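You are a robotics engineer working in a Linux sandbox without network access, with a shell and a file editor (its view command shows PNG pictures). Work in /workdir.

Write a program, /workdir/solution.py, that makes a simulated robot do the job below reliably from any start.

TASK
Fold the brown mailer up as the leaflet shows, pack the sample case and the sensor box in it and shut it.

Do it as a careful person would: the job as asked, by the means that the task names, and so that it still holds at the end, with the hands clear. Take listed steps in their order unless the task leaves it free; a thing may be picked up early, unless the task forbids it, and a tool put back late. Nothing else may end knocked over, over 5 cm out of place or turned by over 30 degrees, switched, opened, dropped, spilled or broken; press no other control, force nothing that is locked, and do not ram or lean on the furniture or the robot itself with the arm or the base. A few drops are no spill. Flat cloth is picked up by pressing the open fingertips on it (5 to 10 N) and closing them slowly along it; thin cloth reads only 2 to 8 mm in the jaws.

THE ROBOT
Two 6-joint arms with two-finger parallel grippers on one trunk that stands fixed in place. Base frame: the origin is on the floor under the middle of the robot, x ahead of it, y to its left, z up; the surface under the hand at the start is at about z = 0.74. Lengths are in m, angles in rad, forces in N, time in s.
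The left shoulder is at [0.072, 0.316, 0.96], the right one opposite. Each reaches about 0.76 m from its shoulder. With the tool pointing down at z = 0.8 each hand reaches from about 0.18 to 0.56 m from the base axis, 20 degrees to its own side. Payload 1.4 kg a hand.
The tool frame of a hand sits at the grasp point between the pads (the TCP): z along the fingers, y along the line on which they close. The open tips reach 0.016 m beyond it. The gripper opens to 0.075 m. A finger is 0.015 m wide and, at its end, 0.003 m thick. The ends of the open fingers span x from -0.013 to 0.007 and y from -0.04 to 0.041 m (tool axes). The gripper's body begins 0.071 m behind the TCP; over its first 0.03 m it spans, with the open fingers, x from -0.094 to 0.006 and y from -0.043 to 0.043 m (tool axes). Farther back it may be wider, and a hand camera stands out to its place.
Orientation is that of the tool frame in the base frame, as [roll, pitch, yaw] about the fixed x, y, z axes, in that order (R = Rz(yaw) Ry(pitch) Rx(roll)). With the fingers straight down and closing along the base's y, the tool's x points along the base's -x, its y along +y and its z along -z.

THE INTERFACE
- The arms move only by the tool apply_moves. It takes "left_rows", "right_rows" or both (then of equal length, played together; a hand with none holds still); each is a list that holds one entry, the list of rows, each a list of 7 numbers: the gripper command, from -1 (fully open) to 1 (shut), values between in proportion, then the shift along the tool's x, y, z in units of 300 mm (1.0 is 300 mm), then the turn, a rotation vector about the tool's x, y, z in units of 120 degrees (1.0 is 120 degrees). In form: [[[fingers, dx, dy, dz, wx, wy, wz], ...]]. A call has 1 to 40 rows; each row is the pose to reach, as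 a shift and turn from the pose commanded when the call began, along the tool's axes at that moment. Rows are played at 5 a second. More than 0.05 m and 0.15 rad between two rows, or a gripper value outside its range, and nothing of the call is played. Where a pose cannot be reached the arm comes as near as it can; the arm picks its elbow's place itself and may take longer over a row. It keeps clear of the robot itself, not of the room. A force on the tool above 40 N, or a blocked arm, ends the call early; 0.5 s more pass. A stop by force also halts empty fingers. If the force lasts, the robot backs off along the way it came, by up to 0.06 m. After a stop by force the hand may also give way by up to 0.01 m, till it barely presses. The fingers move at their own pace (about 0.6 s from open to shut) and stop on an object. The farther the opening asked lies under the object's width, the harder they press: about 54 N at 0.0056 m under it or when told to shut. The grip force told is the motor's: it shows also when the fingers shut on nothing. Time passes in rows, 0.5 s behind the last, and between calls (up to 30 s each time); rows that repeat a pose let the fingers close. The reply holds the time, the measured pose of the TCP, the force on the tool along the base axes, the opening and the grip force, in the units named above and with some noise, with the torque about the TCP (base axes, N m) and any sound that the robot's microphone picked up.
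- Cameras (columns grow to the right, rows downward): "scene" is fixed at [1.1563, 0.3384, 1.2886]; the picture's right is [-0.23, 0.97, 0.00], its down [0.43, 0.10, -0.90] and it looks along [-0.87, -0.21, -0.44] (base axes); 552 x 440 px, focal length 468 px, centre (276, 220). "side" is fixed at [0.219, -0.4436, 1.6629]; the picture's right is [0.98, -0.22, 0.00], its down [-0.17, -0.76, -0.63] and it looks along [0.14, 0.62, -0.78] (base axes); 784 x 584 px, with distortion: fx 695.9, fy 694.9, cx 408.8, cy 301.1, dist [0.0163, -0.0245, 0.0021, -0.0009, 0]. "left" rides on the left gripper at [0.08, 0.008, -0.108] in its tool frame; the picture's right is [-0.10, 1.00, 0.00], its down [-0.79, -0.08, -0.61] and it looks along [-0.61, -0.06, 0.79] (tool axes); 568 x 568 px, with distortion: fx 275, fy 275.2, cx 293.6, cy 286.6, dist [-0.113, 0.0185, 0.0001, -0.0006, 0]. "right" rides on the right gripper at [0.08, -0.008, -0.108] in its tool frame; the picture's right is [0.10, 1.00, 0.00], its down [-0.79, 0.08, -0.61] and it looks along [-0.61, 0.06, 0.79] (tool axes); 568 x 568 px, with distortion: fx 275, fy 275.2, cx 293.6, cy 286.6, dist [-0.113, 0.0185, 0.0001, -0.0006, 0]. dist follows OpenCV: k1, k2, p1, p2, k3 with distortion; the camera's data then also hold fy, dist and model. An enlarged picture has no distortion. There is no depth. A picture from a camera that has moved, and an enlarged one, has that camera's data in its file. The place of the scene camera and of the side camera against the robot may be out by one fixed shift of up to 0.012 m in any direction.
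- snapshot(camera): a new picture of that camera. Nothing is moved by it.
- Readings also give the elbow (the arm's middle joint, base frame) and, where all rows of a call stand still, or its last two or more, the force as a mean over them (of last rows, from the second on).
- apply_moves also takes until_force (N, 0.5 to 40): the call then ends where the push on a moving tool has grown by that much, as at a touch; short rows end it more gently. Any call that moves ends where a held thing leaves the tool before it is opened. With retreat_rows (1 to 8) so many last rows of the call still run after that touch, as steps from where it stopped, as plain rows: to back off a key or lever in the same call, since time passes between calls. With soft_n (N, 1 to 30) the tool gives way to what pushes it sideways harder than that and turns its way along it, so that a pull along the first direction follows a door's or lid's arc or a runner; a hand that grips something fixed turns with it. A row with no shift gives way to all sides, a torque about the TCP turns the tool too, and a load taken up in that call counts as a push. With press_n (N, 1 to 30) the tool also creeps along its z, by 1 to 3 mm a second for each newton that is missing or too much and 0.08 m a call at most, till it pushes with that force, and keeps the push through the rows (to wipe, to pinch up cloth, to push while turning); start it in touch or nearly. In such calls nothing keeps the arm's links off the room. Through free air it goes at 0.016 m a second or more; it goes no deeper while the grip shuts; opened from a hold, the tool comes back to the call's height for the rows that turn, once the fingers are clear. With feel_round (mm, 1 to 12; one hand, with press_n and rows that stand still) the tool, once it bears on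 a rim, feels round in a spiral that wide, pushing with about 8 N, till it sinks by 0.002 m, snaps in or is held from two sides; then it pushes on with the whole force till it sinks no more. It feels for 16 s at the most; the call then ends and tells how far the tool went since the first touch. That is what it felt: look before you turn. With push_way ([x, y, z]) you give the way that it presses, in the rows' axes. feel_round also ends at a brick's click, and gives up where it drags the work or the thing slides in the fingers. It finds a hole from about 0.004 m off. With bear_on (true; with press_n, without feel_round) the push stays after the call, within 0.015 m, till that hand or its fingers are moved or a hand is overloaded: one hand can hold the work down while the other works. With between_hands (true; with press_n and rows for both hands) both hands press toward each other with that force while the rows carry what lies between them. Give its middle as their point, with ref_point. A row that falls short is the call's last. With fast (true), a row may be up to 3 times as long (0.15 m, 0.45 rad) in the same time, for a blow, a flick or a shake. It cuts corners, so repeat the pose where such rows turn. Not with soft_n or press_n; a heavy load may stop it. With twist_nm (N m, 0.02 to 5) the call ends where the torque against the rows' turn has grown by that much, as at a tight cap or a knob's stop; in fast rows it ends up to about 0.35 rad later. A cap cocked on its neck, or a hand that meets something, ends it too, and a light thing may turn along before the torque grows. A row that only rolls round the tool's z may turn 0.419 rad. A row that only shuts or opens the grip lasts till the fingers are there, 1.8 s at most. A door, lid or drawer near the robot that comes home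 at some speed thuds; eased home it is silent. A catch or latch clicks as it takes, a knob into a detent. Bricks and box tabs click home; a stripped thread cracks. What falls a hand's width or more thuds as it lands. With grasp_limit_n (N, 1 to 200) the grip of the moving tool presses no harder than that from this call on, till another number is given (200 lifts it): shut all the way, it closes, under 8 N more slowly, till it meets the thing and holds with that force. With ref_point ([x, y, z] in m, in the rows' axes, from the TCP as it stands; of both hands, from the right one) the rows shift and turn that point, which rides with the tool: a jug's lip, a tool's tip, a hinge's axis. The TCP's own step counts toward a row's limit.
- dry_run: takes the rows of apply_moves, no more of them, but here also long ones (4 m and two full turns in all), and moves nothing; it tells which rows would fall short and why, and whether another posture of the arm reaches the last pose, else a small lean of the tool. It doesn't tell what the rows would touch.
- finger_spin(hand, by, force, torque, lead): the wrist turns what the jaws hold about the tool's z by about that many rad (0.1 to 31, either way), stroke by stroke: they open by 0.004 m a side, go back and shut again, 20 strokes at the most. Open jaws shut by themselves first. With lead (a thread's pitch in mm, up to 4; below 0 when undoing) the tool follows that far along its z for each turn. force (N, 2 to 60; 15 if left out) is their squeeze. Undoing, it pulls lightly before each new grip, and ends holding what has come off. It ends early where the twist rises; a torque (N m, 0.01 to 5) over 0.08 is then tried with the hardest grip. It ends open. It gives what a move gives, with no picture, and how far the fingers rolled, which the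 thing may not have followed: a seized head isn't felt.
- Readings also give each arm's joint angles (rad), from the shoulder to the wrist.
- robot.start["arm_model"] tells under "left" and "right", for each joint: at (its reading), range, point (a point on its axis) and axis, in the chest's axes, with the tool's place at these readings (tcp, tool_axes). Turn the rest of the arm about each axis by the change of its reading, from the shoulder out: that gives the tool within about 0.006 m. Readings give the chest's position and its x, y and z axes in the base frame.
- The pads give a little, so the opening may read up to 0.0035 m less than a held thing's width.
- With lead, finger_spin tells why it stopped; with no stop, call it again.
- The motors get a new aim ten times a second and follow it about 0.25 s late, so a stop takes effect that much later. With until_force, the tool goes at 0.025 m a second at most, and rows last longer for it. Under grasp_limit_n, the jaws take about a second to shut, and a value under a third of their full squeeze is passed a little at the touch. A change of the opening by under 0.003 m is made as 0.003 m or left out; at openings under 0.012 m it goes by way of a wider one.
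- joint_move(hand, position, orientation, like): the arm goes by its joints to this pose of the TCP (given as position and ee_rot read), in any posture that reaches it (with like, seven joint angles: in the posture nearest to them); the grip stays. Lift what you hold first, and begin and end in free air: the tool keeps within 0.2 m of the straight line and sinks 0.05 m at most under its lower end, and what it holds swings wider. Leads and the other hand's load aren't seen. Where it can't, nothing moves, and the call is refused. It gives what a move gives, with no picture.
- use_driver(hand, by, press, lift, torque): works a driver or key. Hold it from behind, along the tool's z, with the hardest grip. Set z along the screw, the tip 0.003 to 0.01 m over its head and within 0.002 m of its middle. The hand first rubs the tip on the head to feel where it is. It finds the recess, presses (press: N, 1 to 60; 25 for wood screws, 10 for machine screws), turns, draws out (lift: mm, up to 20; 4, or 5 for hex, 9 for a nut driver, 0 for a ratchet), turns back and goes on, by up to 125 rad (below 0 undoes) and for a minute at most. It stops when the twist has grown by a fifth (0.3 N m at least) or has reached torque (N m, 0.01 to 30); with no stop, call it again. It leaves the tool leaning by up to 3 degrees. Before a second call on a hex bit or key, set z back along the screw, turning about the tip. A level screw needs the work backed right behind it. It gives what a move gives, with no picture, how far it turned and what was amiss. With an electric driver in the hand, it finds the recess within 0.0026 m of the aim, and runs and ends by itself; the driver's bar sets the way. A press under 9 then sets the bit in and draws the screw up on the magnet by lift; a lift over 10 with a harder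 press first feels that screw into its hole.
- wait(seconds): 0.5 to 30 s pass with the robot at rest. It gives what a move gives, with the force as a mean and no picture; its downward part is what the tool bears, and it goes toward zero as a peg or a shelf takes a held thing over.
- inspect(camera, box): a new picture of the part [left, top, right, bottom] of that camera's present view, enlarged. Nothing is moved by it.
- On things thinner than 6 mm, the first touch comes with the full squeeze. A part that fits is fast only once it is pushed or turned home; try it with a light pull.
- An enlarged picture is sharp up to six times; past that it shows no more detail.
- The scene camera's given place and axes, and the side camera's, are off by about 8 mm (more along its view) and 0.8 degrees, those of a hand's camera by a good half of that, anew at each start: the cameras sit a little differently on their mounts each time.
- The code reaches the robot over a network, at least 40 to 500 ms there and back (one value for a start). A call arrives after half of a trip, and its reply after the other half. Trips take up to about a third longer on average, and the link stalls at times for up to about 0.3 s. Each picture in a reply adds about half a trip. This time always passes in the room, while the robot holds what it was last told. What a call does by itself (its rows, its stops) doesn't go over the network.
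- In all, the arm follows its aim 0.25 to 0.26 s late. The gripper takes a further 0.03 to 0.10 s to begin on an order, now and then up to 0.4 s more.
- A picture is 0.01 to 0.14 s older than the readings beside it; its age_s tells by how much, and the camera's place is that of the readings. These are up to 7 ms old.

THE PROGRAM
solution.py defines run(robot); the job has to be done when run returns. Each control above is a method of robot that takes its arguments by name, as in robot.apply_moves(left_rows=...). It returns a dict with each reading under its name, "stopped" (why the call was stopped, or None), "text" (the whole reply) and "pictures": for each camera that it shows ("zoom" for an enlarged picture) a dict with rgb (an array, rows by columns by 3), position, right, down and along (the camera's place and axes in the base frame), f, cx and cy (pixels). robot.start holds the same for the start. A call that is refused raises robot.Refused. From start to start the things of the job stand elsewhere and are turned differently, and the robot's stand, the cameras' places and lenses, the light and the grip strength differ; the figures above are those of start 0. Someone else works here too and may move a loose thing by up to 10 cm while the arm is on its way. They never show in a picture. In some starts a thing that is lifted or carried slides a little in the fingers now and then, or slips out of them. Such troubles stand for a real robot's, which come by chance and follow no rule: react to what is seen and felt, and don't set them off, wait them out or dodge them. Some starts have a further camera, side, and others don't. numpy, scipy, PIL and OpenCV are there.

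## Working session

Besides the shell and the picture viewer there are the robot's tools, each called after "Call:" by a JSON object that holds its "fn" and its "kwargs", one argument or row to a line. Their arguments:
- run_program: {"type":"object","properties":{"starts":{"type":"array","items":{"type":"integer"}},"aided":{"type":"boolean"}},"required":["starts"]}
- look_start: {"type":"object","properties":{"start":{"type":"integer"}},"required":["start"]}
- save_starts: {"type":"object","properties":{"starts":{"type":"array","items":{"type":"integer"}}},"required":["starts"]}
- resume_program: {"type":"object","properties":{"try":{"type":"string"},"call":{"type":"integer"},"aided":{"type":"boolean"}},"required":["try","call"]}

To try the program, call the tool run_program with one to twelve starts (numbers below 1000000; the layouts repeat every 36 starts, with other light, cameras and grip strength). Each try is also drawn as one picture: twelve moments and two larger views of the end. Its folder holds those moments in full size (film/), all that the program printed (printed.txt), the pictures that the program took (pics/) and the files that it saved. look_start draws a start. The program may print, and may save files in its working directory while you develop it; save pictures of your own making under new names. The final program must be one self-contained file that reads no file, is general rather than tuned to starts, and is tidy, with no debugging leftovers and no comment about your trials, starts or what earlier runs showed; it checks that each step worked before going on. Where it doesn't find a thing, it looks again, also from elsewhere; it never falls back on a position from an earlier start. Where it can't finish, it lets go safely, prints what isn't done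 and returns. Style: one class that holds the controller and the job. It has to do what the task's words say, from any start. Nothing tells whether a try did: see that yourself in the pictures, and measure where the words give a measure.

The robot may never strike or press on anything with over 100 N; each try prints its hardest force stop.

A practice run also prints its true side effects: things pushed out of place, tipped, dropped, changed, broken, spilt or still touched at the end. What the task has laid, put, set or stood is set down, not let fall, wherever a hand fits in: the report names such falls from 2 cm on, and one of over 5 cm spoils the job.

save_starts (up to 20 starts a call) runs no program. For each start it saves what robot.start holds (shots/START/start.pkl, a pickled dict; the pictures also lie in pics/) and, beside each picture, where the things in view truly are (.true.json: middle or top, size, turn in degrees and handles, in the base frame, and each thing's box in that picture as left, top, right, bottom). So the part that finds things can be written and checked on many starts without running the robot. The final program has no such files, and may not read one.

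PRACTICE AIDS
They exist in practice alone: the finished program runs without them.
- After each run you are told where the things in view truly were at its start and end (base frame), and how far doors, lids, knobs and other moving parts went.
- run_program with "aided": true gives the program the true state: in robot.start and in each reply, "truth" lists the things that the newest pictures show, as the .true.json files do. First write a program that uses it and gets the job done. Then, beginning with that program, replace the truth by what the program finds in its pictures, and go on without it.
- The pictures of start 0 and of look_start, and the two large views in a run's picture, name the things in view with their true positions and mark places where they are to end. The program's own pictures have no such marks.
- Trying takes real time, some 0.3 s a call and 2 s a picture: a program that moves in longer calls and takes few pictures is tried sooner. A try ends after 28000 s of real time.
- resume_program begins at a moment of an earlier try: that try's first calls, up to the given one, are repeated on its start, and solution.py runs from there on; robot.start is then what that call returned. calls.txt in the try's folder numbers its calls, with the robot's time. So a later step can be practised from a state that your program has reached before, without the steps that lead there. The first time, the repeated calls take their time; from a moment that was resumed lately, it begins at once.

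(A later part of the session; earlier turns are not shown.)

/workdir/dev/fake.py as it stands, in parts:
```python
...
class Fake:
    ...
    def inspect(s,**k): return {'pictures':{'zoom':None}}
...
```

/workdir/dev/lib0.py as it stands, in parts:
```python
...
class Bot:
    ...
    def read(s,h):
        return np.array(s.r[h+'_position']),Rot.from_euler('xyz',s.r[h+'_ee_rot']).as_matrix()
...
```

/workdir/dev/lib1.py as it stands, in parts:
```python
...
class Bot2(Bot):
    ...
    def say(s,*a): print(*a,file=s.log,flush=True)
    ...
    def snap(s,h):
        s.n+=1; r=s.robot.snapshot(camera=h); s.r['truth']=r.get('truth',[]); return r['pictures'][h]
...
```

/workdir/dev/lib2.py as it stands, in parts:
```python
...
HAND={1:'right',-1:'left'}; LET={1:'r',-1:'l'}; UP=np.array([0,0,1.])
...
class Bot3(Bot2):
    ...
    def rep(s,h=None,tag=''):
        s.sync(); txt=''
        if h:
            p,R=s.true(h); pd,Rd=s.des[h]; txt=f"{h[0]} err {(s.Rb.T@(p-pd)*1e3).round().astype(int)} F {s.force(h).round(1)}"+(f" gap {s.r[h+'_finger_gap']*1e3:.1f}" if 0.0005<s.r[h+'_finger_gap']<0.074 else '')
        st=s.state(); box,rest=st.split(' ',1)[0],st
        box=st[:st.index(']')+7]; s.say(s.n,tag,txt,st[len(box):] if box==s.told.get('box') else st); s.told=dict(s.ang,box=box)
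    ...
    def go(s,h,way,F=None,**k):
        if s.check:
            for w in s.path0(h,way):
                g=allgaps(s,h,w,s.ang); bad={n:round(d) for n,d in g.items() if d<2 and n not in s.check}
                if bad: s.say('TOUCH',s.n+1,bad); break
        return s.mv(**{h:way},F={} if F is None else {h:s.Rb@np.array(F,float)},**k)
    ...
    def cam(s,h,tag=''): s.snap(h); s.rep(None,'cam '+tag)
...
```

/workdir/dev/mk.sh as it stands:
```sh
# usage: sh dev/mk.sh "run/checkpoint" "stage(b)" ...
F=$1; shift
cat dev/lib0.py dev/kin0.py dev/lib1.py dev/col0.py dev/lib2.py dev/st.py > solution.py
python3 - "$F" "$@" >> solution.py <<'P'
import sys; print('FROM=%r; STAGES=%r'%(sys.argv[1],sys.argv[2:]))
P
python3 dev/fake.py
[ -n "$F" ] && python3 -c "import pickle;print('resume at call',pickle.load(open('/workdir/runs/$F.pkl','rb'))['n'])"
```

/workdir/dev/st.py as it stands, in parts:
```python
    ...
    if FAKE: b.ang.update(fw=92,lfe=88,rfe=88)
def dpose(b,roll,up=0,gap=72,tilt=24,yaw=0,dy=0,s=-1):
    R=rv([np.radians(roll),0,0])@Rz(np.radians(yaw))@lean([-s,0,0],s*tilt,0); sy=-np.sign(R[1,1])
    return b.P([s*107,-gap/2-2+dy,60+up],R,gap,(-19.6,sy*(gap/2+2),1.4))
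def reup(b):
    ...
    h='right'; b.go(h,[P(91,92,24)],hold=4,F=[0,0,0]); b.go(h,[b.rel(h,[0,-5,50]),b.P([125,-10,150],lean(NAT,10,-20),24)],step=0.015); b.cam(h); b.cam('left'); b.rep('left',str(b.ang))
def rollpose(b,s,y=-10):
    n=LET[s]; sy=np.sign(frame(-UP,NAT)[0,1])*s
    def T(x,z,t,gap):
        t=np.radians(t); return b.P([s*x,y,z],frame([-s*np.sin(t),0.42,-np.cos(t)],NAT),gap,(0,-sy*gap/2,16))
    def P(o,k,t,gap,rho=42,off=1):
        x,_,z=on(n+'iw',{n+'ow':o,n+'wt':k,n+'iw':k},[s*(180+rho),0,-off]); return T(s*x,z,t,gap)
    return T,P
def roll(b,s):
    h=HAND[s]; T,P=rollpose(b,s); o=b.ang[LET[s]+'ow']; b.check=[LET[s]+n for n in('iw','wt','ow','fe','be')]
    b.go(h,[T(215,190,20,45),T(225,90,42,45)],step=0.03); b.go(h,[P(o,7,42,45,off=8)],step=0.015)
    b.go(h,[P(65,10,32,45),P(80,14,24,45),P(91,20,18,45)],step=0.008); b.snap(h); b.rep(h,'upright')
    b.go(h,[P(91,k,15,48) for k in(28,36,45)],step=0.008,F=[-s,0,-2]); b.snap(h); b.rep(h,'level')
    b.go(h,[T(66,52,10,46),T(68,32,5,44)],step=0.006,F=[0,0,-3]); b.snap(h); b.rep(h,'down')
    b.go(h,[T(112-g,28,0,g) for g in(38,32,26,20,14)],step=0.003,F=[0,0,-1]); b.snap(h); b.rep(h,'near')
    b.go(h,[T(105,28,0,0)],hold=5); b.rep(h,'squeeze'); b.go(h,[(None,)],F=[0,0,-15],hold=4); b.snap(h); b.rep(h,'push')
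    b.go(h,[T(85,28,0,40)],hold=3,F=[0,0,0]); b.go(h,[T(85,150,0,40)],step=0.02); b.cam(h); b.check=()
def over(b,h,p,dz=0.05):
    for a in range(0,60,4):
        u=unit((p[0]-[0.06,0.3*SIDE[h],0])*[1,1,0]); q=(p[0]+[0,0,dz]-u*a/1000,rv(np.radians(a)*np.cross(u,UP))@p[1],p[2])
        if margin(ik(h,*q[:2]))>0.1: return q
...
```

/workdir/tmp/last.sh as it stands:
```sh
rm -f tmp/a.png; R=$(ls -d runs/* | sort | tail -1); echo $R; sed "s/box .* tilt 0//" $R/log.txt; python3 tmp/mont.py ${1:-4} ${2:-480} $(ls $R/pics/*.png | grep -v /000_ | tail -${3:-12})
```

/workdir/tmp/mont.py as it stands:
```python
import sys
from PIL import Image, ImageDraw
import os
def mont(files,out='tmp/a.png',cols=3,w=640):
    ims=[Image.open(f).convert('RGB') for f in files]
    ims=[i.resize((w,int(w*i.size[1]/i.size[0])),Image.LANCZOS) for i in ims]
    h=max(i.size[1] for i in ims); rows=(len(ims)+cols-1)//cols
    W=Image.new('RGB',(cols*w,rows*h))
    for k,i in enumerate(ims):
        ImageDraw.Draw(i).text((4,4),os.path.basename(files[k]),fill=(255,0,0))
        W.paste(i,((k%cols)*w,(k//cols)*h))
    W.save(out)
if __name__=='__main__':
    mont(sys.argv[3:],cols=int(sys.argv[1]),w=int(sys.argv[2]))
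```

View /workdir/tmp/a.png

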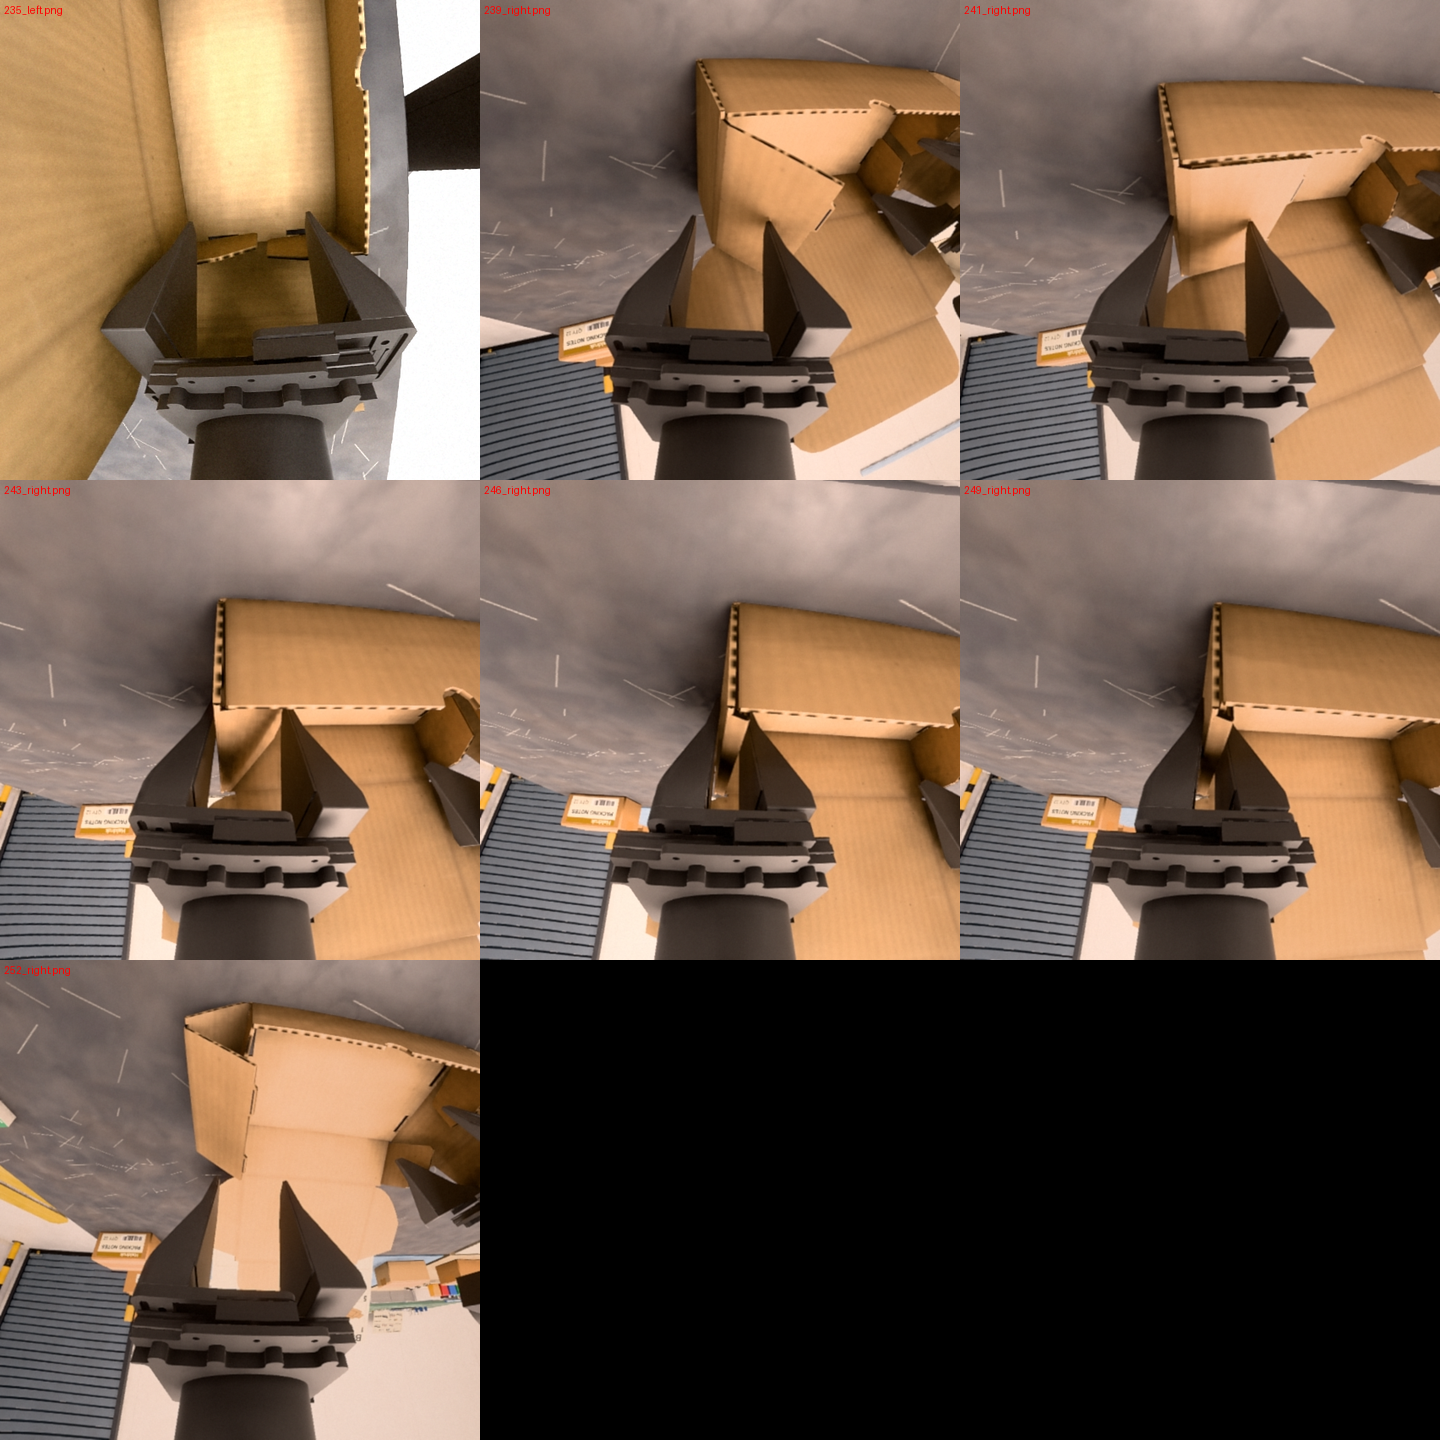

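```bash
cd /workdir; python3 - <<'E'
s=open('dev/st.py').read()
s=s.replace("def dpose(b,roll,up=0,gap=72,tilt=24","def dpose(b,roll,up=0,gap=72,tilt=30").replace("(-19.6,sy*(gap/2+2),1.4)","(-28,sy*(gap/2+2),-11)")
a=s.index("    b.go(h,[T(112-g,28,0,g)"); e=s.index('def over')
s=s[:a]+'''    b.go(h,[T(112-g,34,0,g) for g in(38,32,26,20,16)],step=0.003,F=[0,0,-1]); b.snap(h); b.rep(h,'near'); b.check=()
def latch(b,s):
    h=HAND[s]; T,P=rollpose(b,s); A=lambda:' '.join(f'{b.ang[LET[s]+n]:.1f}' for n in('ow','wt','iw'))
    b.go(h,[T(105,34,0,0)],hold=6,kw=dict(grasp_limit_n=5)); b.snap(h); b.rep(h,'squeeze'); b.say(A(),b.r[h+'_finger_force'])
    b.go(h,[T(105,30,0,0)],F=[0,0,-12],hold=4); b.snap(h); b.rep(h,'push'); b.say(A(),b.r[h+'_finger_force'])
    b.go(h,[(None,)],F=[0,0,-22],hold=4,kw=dict(grasp_limit_n=10)); b.snap(h); b.rep(h,'push'); b.say(A(),b.r[h+'_finger_force'])
    b.go(h,[T(101,30,0,18)],hold=3,F=[0,0,0]); b.snap(h); b.rep(h,'test'); b.say(A()); b.cam('left')
'''+s[e:]
s=s.replace("T(68,32,5,44)","T(68,34,5,44)")
open('dev/st.py','w').write(s)
E
sh dev/mk.sh "040_start14/reup" "dfirst(b)" "dsecond(b)" "roll(b,1)" "latch(b,1)"
```

```text
== dfirst(b)
== dsecond(b)
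== roll(b,1)
== latch(b,1)
CLEARBODY 201 right 1

resume at call 165
```

Call:
{"fn": "resume_program", "kwargs": {
  "try": "040_start14",
  "call": 165,
  "aided": true
}}

```text
start 14: the program crashed; ended at 401 s after 38 calls; force stops 0; side effects: mailer right side is still touched; mailer right inner is still touched; mailer left front ear is still touched; mailer left back ear is still touched; mailer left inner is still touched; picture: runs/042_start14/film.png
truly, at the start (base frame, m): brown mailer middle [0.366, 0.078, 0.741], turned -94.0 degrees; sample case middle [0.484, 0.337, 0.749], turned -36.0 degrees; brown mailer inside top [0.37, 0.078, 0.743], turned -94.0 degrees; sensor box middle [0.458, -0.275, 0.75], turned -55.0 degrees; brown mailer right wall top middle [0.352, -0.098, 0.741], turned to 0.0 degrees (shut 90.0, open 0.0); brown mailer right outer wall middle [0.355, -0.062, 0.741], turned to 0.0 degrees (shut 90.0, open 0.0); brown mailer right inner wall middle [0.349, -0.133, 0.741], turned to 0.0 degrees (shut 90.0, open 0.0); brown mailer right front ear middle [0.258, -0.049, 0.741], turned to -0.0 degrees (shut 90.0, open 0.0); brown mailer right back ear middle [0.453, -0.063, 0.741], turned to 0.0 degrees (shut 90.0, open 0.0); brown mailer front wall middle [0.267, 0.086, 0.741], turned to 0.0 degrees (shut 90.0, open 0.0); brown mailer back wall middle [0.465, 0.071, 0.741], turned to -0.0 degrees (shut 90.0, open 0.0); brown mailer right lid wing middle [0.554, -0.058, 0.741], turned to 0.0 degrees (shut 90.0, open 0.0); brown mailer left inner wall middle [0.382, 0.29, 0.741], turned to 0.0 degrees (shut 90.0, open 0.0); brown mailer lid middle [0.562, 0.063, 0.741], turned to -0.0 degrees (shut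 90.0, open 0.0); brown mailer left front ear middle [0.278, 0.22, 0.741], turned to -0.0 degrees (shut 90.0, open 0.0); brown mailer left wall top middle [0.379, 0.255, 0.741], turned to 0.0 degrees (shut 90.0, open 0.0)
truly, at the end (base frame, m): brown mailer middle [0.361, 0.0, 0.741], turned -93.0 degrees; sample case middle [0.397, 0.453, 0.749], turned 1.0 degrees; brown mailer inside top [0.365, 0.0, 0.743], turned -93.0 degrees; sensor box middle [0.356, -0.441, 0.75], turned 1.0 degrees; brown mailer right inner wall middle [0.357, -0.093, 0.776], turned to 77.9 degrees (shut 90.0, open 0.0); brown mailer right outer wall middle [0.356, -0.108, 0.774], turned to 89.0 degrees (shut 90.0, open 0.0); brown mailer right front ear middle [0.32, -0.103, 0.773], turned to 89.6 degrees (shut 90.0, open 0.0); brown mailer right wall top middle [0.356, -0.105, 0.807], turned to 87.4 degrees (shut 90.0, open 0.0); brown mailer right back ear middle [0.392, -0.106, 0.772], turned to 89.6 degrees (shut 90.0, open 0.0); brown mailer left front ear middle [0.33, 0.109, 0.773], turned to 86.1 degrees (shut 90.0, open 0.0); brown mailer left back ear middle [0.402, 0.105, 0.772], turned to 87.4 degrees (shut 90.0, open 0.0); brown mailer left outer wall middle [0.367, 0.135, 0.761], turned to 37.6 degrees (shut 90.0, open 0.0); brown mailer left wall top middle [0.369, 0.163, 0.784], turned to 2.6 degrees (shut 90.0, open 0.0); brown mailer left lid wing middle [0.432, 0.119, 0.873], turned to 1.2 degrees (shut 90.0, open 0.0); brown mailer front wall middle [0.295, 0.003, 0.774], turned to 90.0 degrees (shut 90.0, open 0.0); brown mailer back wall middle [0.427, -0.003, 0.774], turned to 91.0 degrees (shut 90.0, open 0.0)
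truly, parts that move: brown mailer right wall top turns from 90 (shut) to 0 (open) degrees: 0 at the start, 0 to 98.2 on the way, 87.4 at the end; brown mailer right outer wall turns from 90 (shut) to 0 (open) degrees: 0 at the start, 0 to 90.4 on the way, 89 at the end; brown mailer right inner wall turns from 90 (shut) to 0 (open) degrees: 0 at the start, 0 to 77.9 on the way, 77.9 at the end; brown mailer right front ear turns from 90 (shut) to 0 (open) degrees: -0 at the start, -0 to 90 on the way, 89.6 at the end; brown mailer right back ear turns from 90 (shut) to 0 (open) degrees: 0 at the start, 0 to 91.5 on the way, 89.6 at the end; brown mailer front wall turns from 90 (shut) to 0 (open) degrees: 0 at the start, 0 to 92 on the way, 90 at the end; brown mailer back wall turns from 90 (shut) to 0 (open) degrees: -0 at the start, -0 to 91 on the way, 91 at the end; brown mailer right lid wing turns from 90 (shut) to 0 (open) degrees: 0 at the start, 0 to 1.2 on the way, 1.2 at the end
Traceback (most recent call last):
  File "solution.py", line 286, in run
    for st in STAGES: b.say('==',st); eval(st); b.save(''.join(c for c in st.replace('(b','',1) if c.isalnum() or c=='-'))
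                                      ~~~~^^^^
  File "<string>", line 1, in <module>
  File "solution.py", line 408, in latch
    b.go(h,[(None,)],F=[0,0,-22],hold=4,kw=dict(grasp_limit_n=10)); b.snap(h); b.rep(h,'push'); b.say(A(),b.r[h+'_finger_force'])
    ~~~~^^^^^^^^^^^^^^^^^^^^^^^^^^^^^^^^^^^^^^^^^^^^^^^^^^^^^^^^^^
  File "solution.py", line 252, in go
    return s.mv(**{h:way},F={} if F is None else {h:s.Rb@np.array(F,float)},**k)
           ~~~~^^^^^^^^^^^^^^^^^^^^^^^^^^^^^^^^^^^^^^^^^^^^^^^^^^^^^^^^^^^^^^^^^
  File "solution.py", line 137, in mv
    assert 'out of reach' not in r['text']
           ^^^^^^^^^^^^^^^^^^^^^^^^^^^^^^^
AssertionError
```

```bash
cd /workdir; sh tmp/last.sh 4 400 12
```

```text
runs/042_start14
== dfirst(b)
169 over l err [ 1  1 -4] F [-1.2 -1.2  0.6] gap 72.2  low=39
171 press l err [ 4 -5  3] F [  0.7   1.6 -13.2] gap 71.7  lfe=98 low=37
174 see   box [364.   1.] -91.0 
175 cam    
CHECKPOINT dfirst 175
== dsecond(b)
179 pinch r err [ 0 -1 -2] F [-0.2 -0.3 -1.2] gap 2.0 box [363.   0.] -91.0 rbe=75
181 top r err [ 4 -1 -3] F [ 0.3 -3.1 -0.8] gap 2.0 box [362.   0.] -92.0 rbe=92 lbe=85
182 cam    
184 both l err [-1 -7 -3] F [ -2.2   0.3 -18.6] gap 71.9 box [361.   0.] -92.0 lfe=87 lbe=88
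187 cam    bw=91
188 cam    
188 {'riw': 8.7, 'rwt': 5.0, 'rbe': 91.4, 'row': 37.8, 'rlw': 1.2, 'rfe': 87.0, 'liw': 5.7, 'bw': 90.7, 'lid': -1.2, 'lfe': 86.4, 'lwt': 2.6, 'low': 37.6, 'lbe': 87.4, 'llw': 1.2, 'flap': 0.0, 'fw': 90.3} l err [-2 -8 -4] F [ -2.    0.6 -18.6] gap 71.7  
CHECKPOINT dsecond 188
== roll(b,1)
192 upright r err [ 7  0 -3] F [-1.7  0.2 -1.7] gap 44.9  riw=23 rwt=18 row=90 rfe=90
194 level r err [ 5  0 -4] F [-1.9  0.  -3.1] gap 48.0  riw=27 rwt=67
196 down r err [-1 -1 -2] F [ 0.4 -0.1 -2.1] gap 43.1 box [361.   0.] -93.0 riw=39 rwt=98
198 near r err [-3  2  2] F [ 0.4 -0.1 -0.3] gap 18.5  tilt 1 riw=77 rwt=88
CHECKPOINT roll1 198
== latch(b,1)
200 squeeze r err [-4  2  2] F [ 0.5 -0.  -0.4] gap 18.7  tilt 1 
89.0 87.6 77.6 7.6
CLEARBODY 201 right 11
202 push r err [-3  1 -3] F [ 0.8 -0.5 -9.6] gap 19.8  
89.0 87.5 77.7 7.9
CLEARBODY 203 right -5
   > right hand out of reach, approached as far as the arm can: row 2 (row 2: the arm would meet the robot's body; short by 0.009 m and 0.035 rad)
```

View /workdir/tmp/a.png

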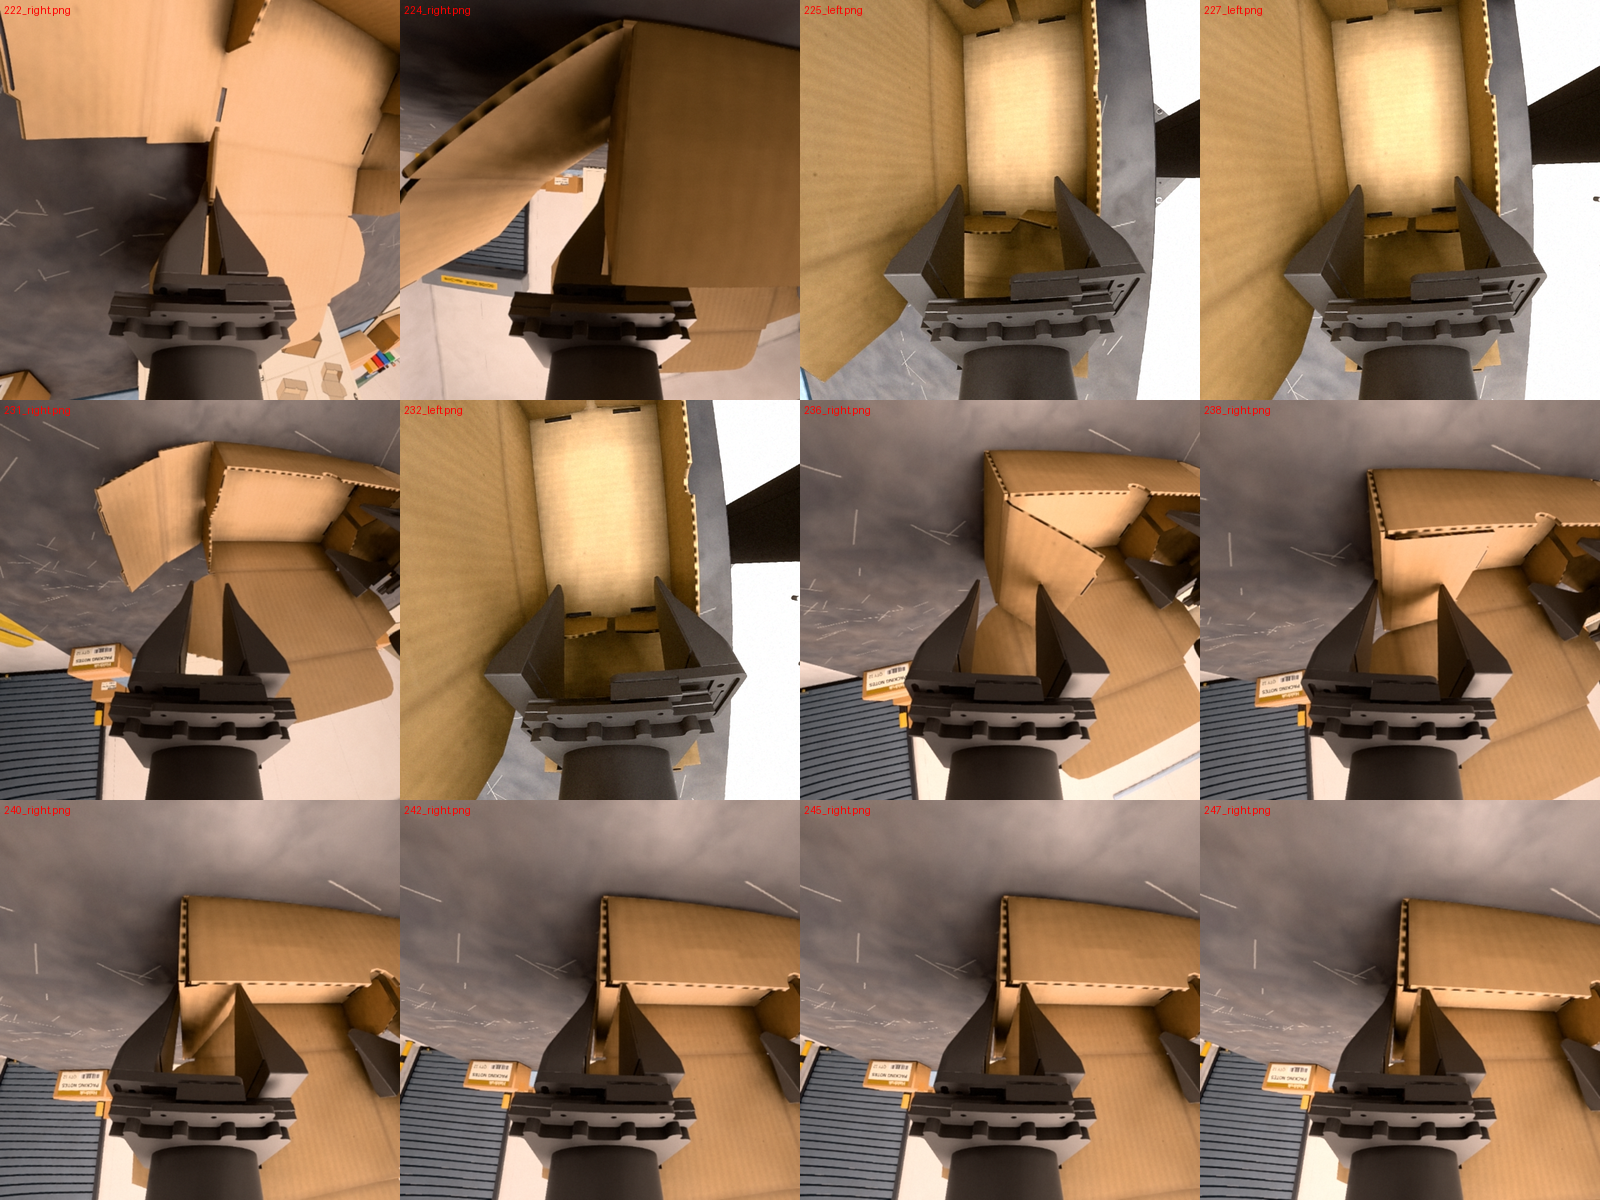

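```bash
cd /workdir; python3 - <<'E'
s=open('dev/st.py').read()
a=s.index("    b.go(h,[T(105,34,0,0)],hold=6"); e=s.index('def over')
s=s[:a]+'''    b.go(h,[T(96,24,0,20)],hold=2,step=0.004)
    for f in(10,14,19,26):
        b.go(h,[T(102,24,0,0)],hold=8,kw=dict(grasp_limit_n=f)); b.snap(h); b.rep(h,'squeeze'); b.say(A(),b.r[h+'_finger_force'])
        if b.r[h+'_finger_gap']<0.0105: break
    b.go(h,[(None,)],F=[0,0,-12],hold=4); b.snap(h); b.rep(h,'push'); b.say(A(),b.r[h+'_finger_force'])
    b.go(h,[T(105,24,0,10.5)],hold=4); b.snap(h); b.rep(h,'ease'); b.say(A(),b.r[h+'_finger_force'])
    b.go(h,[T(101,24,0,17)],hold=3,F=[0,0,0]); b.snap(h); b.rep(h,'test'); b.say(A()); b.cam('left')
'''+s[e:]
s=s.replace("def rollpose(b,s,y=-10):","def rollpose(b,s,y=-12,ly=0.36):").replace("-s*np.sin(t),0.42,","-s*np.sin(t),ly,")
open('dev/st.py','w').write(s)
E
sh dev/mk.sh "042_start14/roll1" "latch(b,1)"
```

```text
== latch(b,1)

resume at call 198
```

Call:
{"fn": "resume_program", "kwargs": {
  "try": "042_start14",
  "call": 198,
  "aided": true
}}

```text
start 14: the program ran to its end; ended at 414 s after 16 calls; force stops 0; side effects: mailer right inner is still touched; mailer left front ear is still touched; mailer left back ear is still touched; picture: runs/043_start14/film.png
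truly, at the start (base frame, m): brown mailer middle [0.366, 0.078, 0.741], turned -94.0 degrees; sample case middle [0.484, 0.337, 0.749], turned -36.0 degrees; brown mailer inside top [0.37, 0.078, 0.743], turned -94.0 degrees; sensor box middle [0.458, -0.275, 0.75], turned -55.0 degrees; brown mailer right wall top middle [0.352, -0.098, 0.741], turned to 0.0 degrees (shut 90.0, open 0.0); brown mailer right outer wall middle [0.355, -0.062, 0.741], turned to 0.0 degrees (shut 90.0, open 0.0); brown mailer right inner wall middle [0.349, -0.133, 0.741], turned to 0.0 degrees (shut 90.0, open 0.0); brown mailer right front ear middle [0.258, -0.049, 0.741], turned to -0.0 degrees (shut 90.0, open 0.0); brown mailer right back ear middle [0.453, -0.063, 0.741], turned to 0.0 degrees (shut 90.0, open 0.0); brown mailer front wall middle [0.267, 0.086, 0.741], turned to 0.0 degrees (shut 90.0, open 0.0); brown mailer back wall middle [0.465, 0.071, 0.741], turned to -0.0 degrees (shut 90.0, open 0.0); brown mailer right lid wing middle [0.554, -0.058, 0.741], turned to 0.0 degrees (shut 90.0, open 0.0); brown mailer left inner wall middle [0.382, 0.29, 0.741], turned to 0.0 degrees (shut 90.0, open 0.0); brown mailer lid middle [0.562, 0.063, 0.741], turned to -0.0 degrees (shut 90.0, open 0.0); brown mailer left front ear middle [0.278, 0.22, 0.741], turned to -0.0 degrees (shut 90.0, open 0.0); brown mailer left wall top middle [0.379, 0.255, 0.741], turned to 0.0 degrees (shut 90.0, open 0.0)
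truly, at the end (base frame, m): brown mailer middle [0.361, 0.0, 0.742], turned -93.0 degrees; sample case middle [0.397, 0.453, 0.749], turned 1.0 degrees; brown mailer inside top [0.365, 0.0, 0.743], turned -93.0 degrees; sensor box middle [0.356, -0.441, 0.75], turned 1.0 degrees; brown mailer right front ear middle [0.32, -0.103, 0.773], turned to 89.6 degrees (shut 90.0, open 0.0); brown mailer right inner wall middle [0.357, -0.097, 0.777], turned to 97.5 degrees (shut 90.0, open 0.0); brown mailer right outer wall middle [0.356, -0.108, 0.774], turned to 89.3 degrees (shut 90.0, open 0.0); brown mailer right wall top middle [0.356, -0.105, 0.808], turned to 74.3 degrees (shut 90.0, open 0.0); brown mailer right back ear middle [0.392, -0.106, 0.772], turned to 89.6 degrees (shut 90.0, open 0.0); brown mailer left front ear middle [0.329, 0.109, 0.773], turned to 86.0 degrees (shut 90.0, open 0.0); brown mailer left back ear middle [0.402, 0.105, 0.772], turned to 87.4 degrees (shut 90.0, open 0.0); brown mailer left outer wall middle [0.367, 0.134, 0.761], turned to 37.5 degrees (shut 90.0, open 0.0); brown mailer left wall top middle [0.369, 0.163, 0.783], turned to 2.6 degrees (shut 90.0, open 0.0); brown mailer left lid wing middle [0.432, 0.119, 0.873], turned to 1.2 degrees (shut 90.0, open 0.0); brown mailer front wall middle [0.295, 0.003, 0.774], turned to 89.9 degrees (shut 90.0, open 0.0); brown mailer back wall middle [0.427, -0.003, 0.774], turned to 91.0 degrees (shut 90.0, open 0.0)
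truly, parts that move: brown mailer right wall top turns from 90 (shut) to 0 (open) degrees: 0 at the start, 0 to 98.2 on the way, 74.3 at the end; brown mailer right outer wall turns from 90 (shut) to 0 (open) degrees: 0 at the start, 0 to 90.4 on the way, 89.3 at the end; brown mailer right inner wall turns from 90 (shut) to 0 (open) degrees: 0 at the start, 0 to 102.4 on the way, 97.5 at the end; brown mailer right front ear turns from 90 (shut) to 0 (open) degrees: -0 at the start, -0 to 90 on the way, 89.6 at the end; brown mailer right back ear turns from 90 (shut) to 0 (open) degrees: 0 at the start, 0 to 91.5 on the way, 89.6 at the end; brown mailer front wall turns from 90 (shut) to 0 (open) degrees: 0 at the start, 0 to 92 on the way, 89.9 at the end; brown mailer back wall turns from 90 (shut) to 0 (open) degrees: -0 at the start, -0 to 91.1 on the way, 91 at the end; brown mailer right lid wing turns from 90 (shut) to 0 (open) degrees: 0 at the start, 0 to 1.2 on the way, 1.2 at the end
```

```bash
cd /workdir; sh tmp/last.sh 4 400 4
```

```text
runs/043_start14
== latch(b,1)
201 squeeze r err [-1  3  6] F [-0.7  0.7 -4.8] gap 17.8  riw=86 rwt=81
89.9 80.9 86.2 12.9
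203 squeeze r err [-1  3  5] F [-0.6  0.7 -4.6] gap 17.6  
90.0 80.3 86.9 13.1
205 squeeze r err [-1  3  5] F [-0.7  0.8 -4.8] gap 17.4  riw=88
90.3 79.0 88.5 14.9
207 squeeze r err [-1  3  5] F [-0.7  0.8 -4.9] gap 16.7  riw=91
90.4 77.6 90.6 23.7
209 push r err [-1  2  4] F [ -0.7   0.9 -15.1] gap 16.5  
90.4 77.1 91.4 22.8
211 ease r err [-6  2  5] F [  0.5   0.4 -12.1] gap 12.8  riw=102 rwt=72
89.7 71.5 102.4 23.1
213 test r err [-5 -2  0] F [ 1.6 -0.6  3.1] gap 17.6  riw=98 rwt=74
89.3 74.3 97.5
214 cam    
CHECKPOINT latch1 214
```

```bash
cd /workdir; cat >> dev/st.py <<'E'
def latch2(b,s):
    h=HAND[s]; T,P=rollpose(b,s); A=lambda:' '.join(f'{b.ang[LET[s]+n]:.1f}' for n in('ow','wt','iw'))
    def look(t): b.snap(h); b.rep(h,t); b.say(A(),b.r[h+'_finger_force']); b.n+=1; b.robot.inspect(camera='left',box=[200,0,400,100])
    b.go(h,[T(105,24,0,9.5)],hold=8,kw=dict(grasp_limit_n=200)); look('9.5')
    b.go(h,[T(105,24,0,0)],hold=6); look('0')
    b.go(h,[(None,)],hold=8,kw=dict(grasp_limit_n=5)); look('light')
    b.go(h,[(None,)],F=[0,0,-14],hold=6); look('push')
    b.go(h,[T(101,24,0,17)],hold=3,F=[0,0,0]); look('test')
E
sh dev/mk.sh "043_start14/latch1" "latch2(b,1)"
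```

```text
== latch2(b,1)

resume at call 214
```

Call:
{"fn": "resume_program", "kwargs": {
  "try": "043_start14",
  "call": 214,
  "aided": true
}}

```text
start 14: the program ran to its end; ended at 428 s after 15 calls; force stops 0; side effects: mailer right inner is still touched; mailer left front ear is still touched; mailer left back ear is still touched; mailer left inner is still touched; picture: runs/044_start14/film.png
truly, at the start (base frame, m): brown mailer middle [0.366, 0.078, 0.741], turned -94.0 degrees; sample case middle [0.484, 0.337, 0.749], turned -36.0 degrees; brown mailer inside top [0.37, 0.078, 0.743], turned -94.0 degrees; sensor box middle [0.458, -0.275, 0.75], turned -55.0 degrees; brown mailer right wall top middle [0.352, -0.098, 0.741], turned to 0.0 degrees (shut 90.0, open 0.0); brown mailer right outer wall middle [0.355, -0.062, 0.741], turned to 0.0 degrees (shut 90.0, open 0.0); brown mailer right inner wall middle [0.349, -0.133, 0.741], turned to 0.0 degrees (shut 90.0, open 0.0); brown mailer right front ear middle [0.258, -0.049, 0.741], turned to -0.0 degrees (shut 90.0, open 0.0); brown mailer right back ear middle [0.453, -0.063, 0.741], turned to 0.0 degrees (shut 90.0, open 0.0); brown mailer front wall middle [0.267, 0.086, 0.741], turned to 0.0 degrees (shut 90.0, open 0.0); brown mailer back wall middle [0.465, 0.071, 0.741], turned to -0.0 degrees (shut 90.0, open 0.0); brown mailer right lid wing middle [0.554, -0.058, 0.741], turned to 0.0 degrees (shut 90.0, open 0.0); brown mailer left inner wall middle [0.382, 0.29, 0.741], turned to 0.0 degrees (shut 90.0, open 0.0); brown mailer lid middle [0.562, 0.063, 0.741], turned to -0.0 degrees (shut 90.0, open 0.0); brown mailer left front ear middle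 [0.278, 0.22, 0.741], turned to -0.0 degrees (shut 90.0, open 0.0); brown mailer left wall top middle [0.379, 0.255, 0.741], turned to 0.0 degrees (shut 90.0, open 0.0)
truly, at the end (base frame, m): brown mailer middle [0.361, 0.0, 0.742], turned -93.0 degrees; sample case middle [0.397, 0.453, 0.749], turned 1.0 degrees; brown mailer inside top [0.365, 0.0, 0.743], turned -93.0 degrees; sensor box middle [0.356, -0.441, 0.75], turned 1.0 degrees; brown mailer right front ear middle [0.32, -0.103, 0.774], turned to 89.6 degrees (shut 90.0, open 0.0); brown mailer right outer wall middle [0.356, -0.108, 0.775], turned to 89.7 degrees (shut 90.0, open 0.0); brown mailer right inner wall middle [0.357, -0.101, 0.776], turned to 98.6 degrees (shut 90.0, open 0.0); brown mailer right wall top middle [0.356, -0.105, 0.808], turned to 80.7 degrees (shut 90.0, open 0.0); brown mailer left front ear middle [0.329, 0.109, 0.773], turned to 85.8 degrees (shut 90.0, open 0.0); brown mailer left back ear middle [0.402, 0.104, 0.772], turned to 87.5 degrees (shut 90.0, open 0.0); brown mailer left outer wall middle [0.367, 0.134, 0.761], turned to 37.5 degrees (shut 90.0, open 0.0); brown mailer left wall top middle [0.369, 0.162, 0.783], turned to 2.6 degrees (shut 90.0, open 0.0); brown mailer left lid wing middle [0.432, 0.119, 0.873], turned to 1.2 degrees (shut 90.0, open 0.0); brown mailer front wall middle [0.295, 0.003, 0.774], turned to 89.5 degrees (shut 90.0, open 0.0); brown mailer back wall middle [0.427, -0.003, 0.774], turned to 91.2 degrees (shut 90.0, open 0.0); brown mailer left inner wall middle [0.37, 0.187, 0.808], turned to 5.7 degrees (shut 90.0, open 0.0)
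truly, parts that move: brown mailer right wall top turns from 90 (shut) to 0 (open) degrees: 0 at the start, 0 to 88.1 on the way, 80.7 at the end; brown mailer right outer wall turns from 90 (shut) to 0 (open) degrees: 0 at the start, 0 to 90.4 on the way, 89.7 at the end; brown mailer right inner wall turns from 90 (shut) to 0 (open) degrees: 0 at the start, 0 to 108.9 on the way, 98.6 at the end; brown mailer right front ear turns from 90 (shut) to 0 (open) degrees: -0 at the start, -0 to 90 on the way, 89.6 at the end; brown mailer right back ear turns from 90 (shut) to 0 (open) degrees: 0 at the start, 0 to 0 on the way, 0 at the end; brown mailer front wall turns from 90 (shut) to 0 (open) degrees: 0 at the start, 0 to 90 on the way, 89.5 at the end; brown mailer back wall turns from 90 (shut) to 0 (open) degrees: -0 at the start, -0 to 91.2 on the way, 91.2 at the end; brown mailer right lid wing turns from 90 (shut) to 0 (open) degrees: 0 at the start, 0 to 0 on the way, 0 at the end
```

```bash
cd /workdir; R=$(ls -d runs/* | sort | tail -1); cat $R/log.txt; python3 tmp/mont.py 2 800 $(ls $R/pics/*zoom.png | tail -5)
```

```text
== latch2(b,1)
216 9.5 r err [-4 -1  0] F [ 1.1 -0.5  2.4] gap 10.1  riw=109 rwt=69
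89.9 69.4 108.9 6.1
219 0 r err [ 0 -2  0] F [-0.   0.2 -0.4] gap 8.6  riw=104 rwt=76
90.3 76.5 103.8 55.0
222 light r err [ 1 -2  0] F [-0.2  0.4 -0.9] gap 9.2  
90.1 76.8 103.4 6.2
   > heard: click, click
225 push r err [ 1 -2 -6] F [  0.5  -0.4 -10.5] gap 9.5  riw=100 rwt=80
90.0 80.2 100.1 7.1
228 test r err [-1 -5 -4] F [ 1.1 -0.4  4.2] gap 17.4  
89.7 80.7 98.6 0.2
CHECKPOINT latch21 229
```

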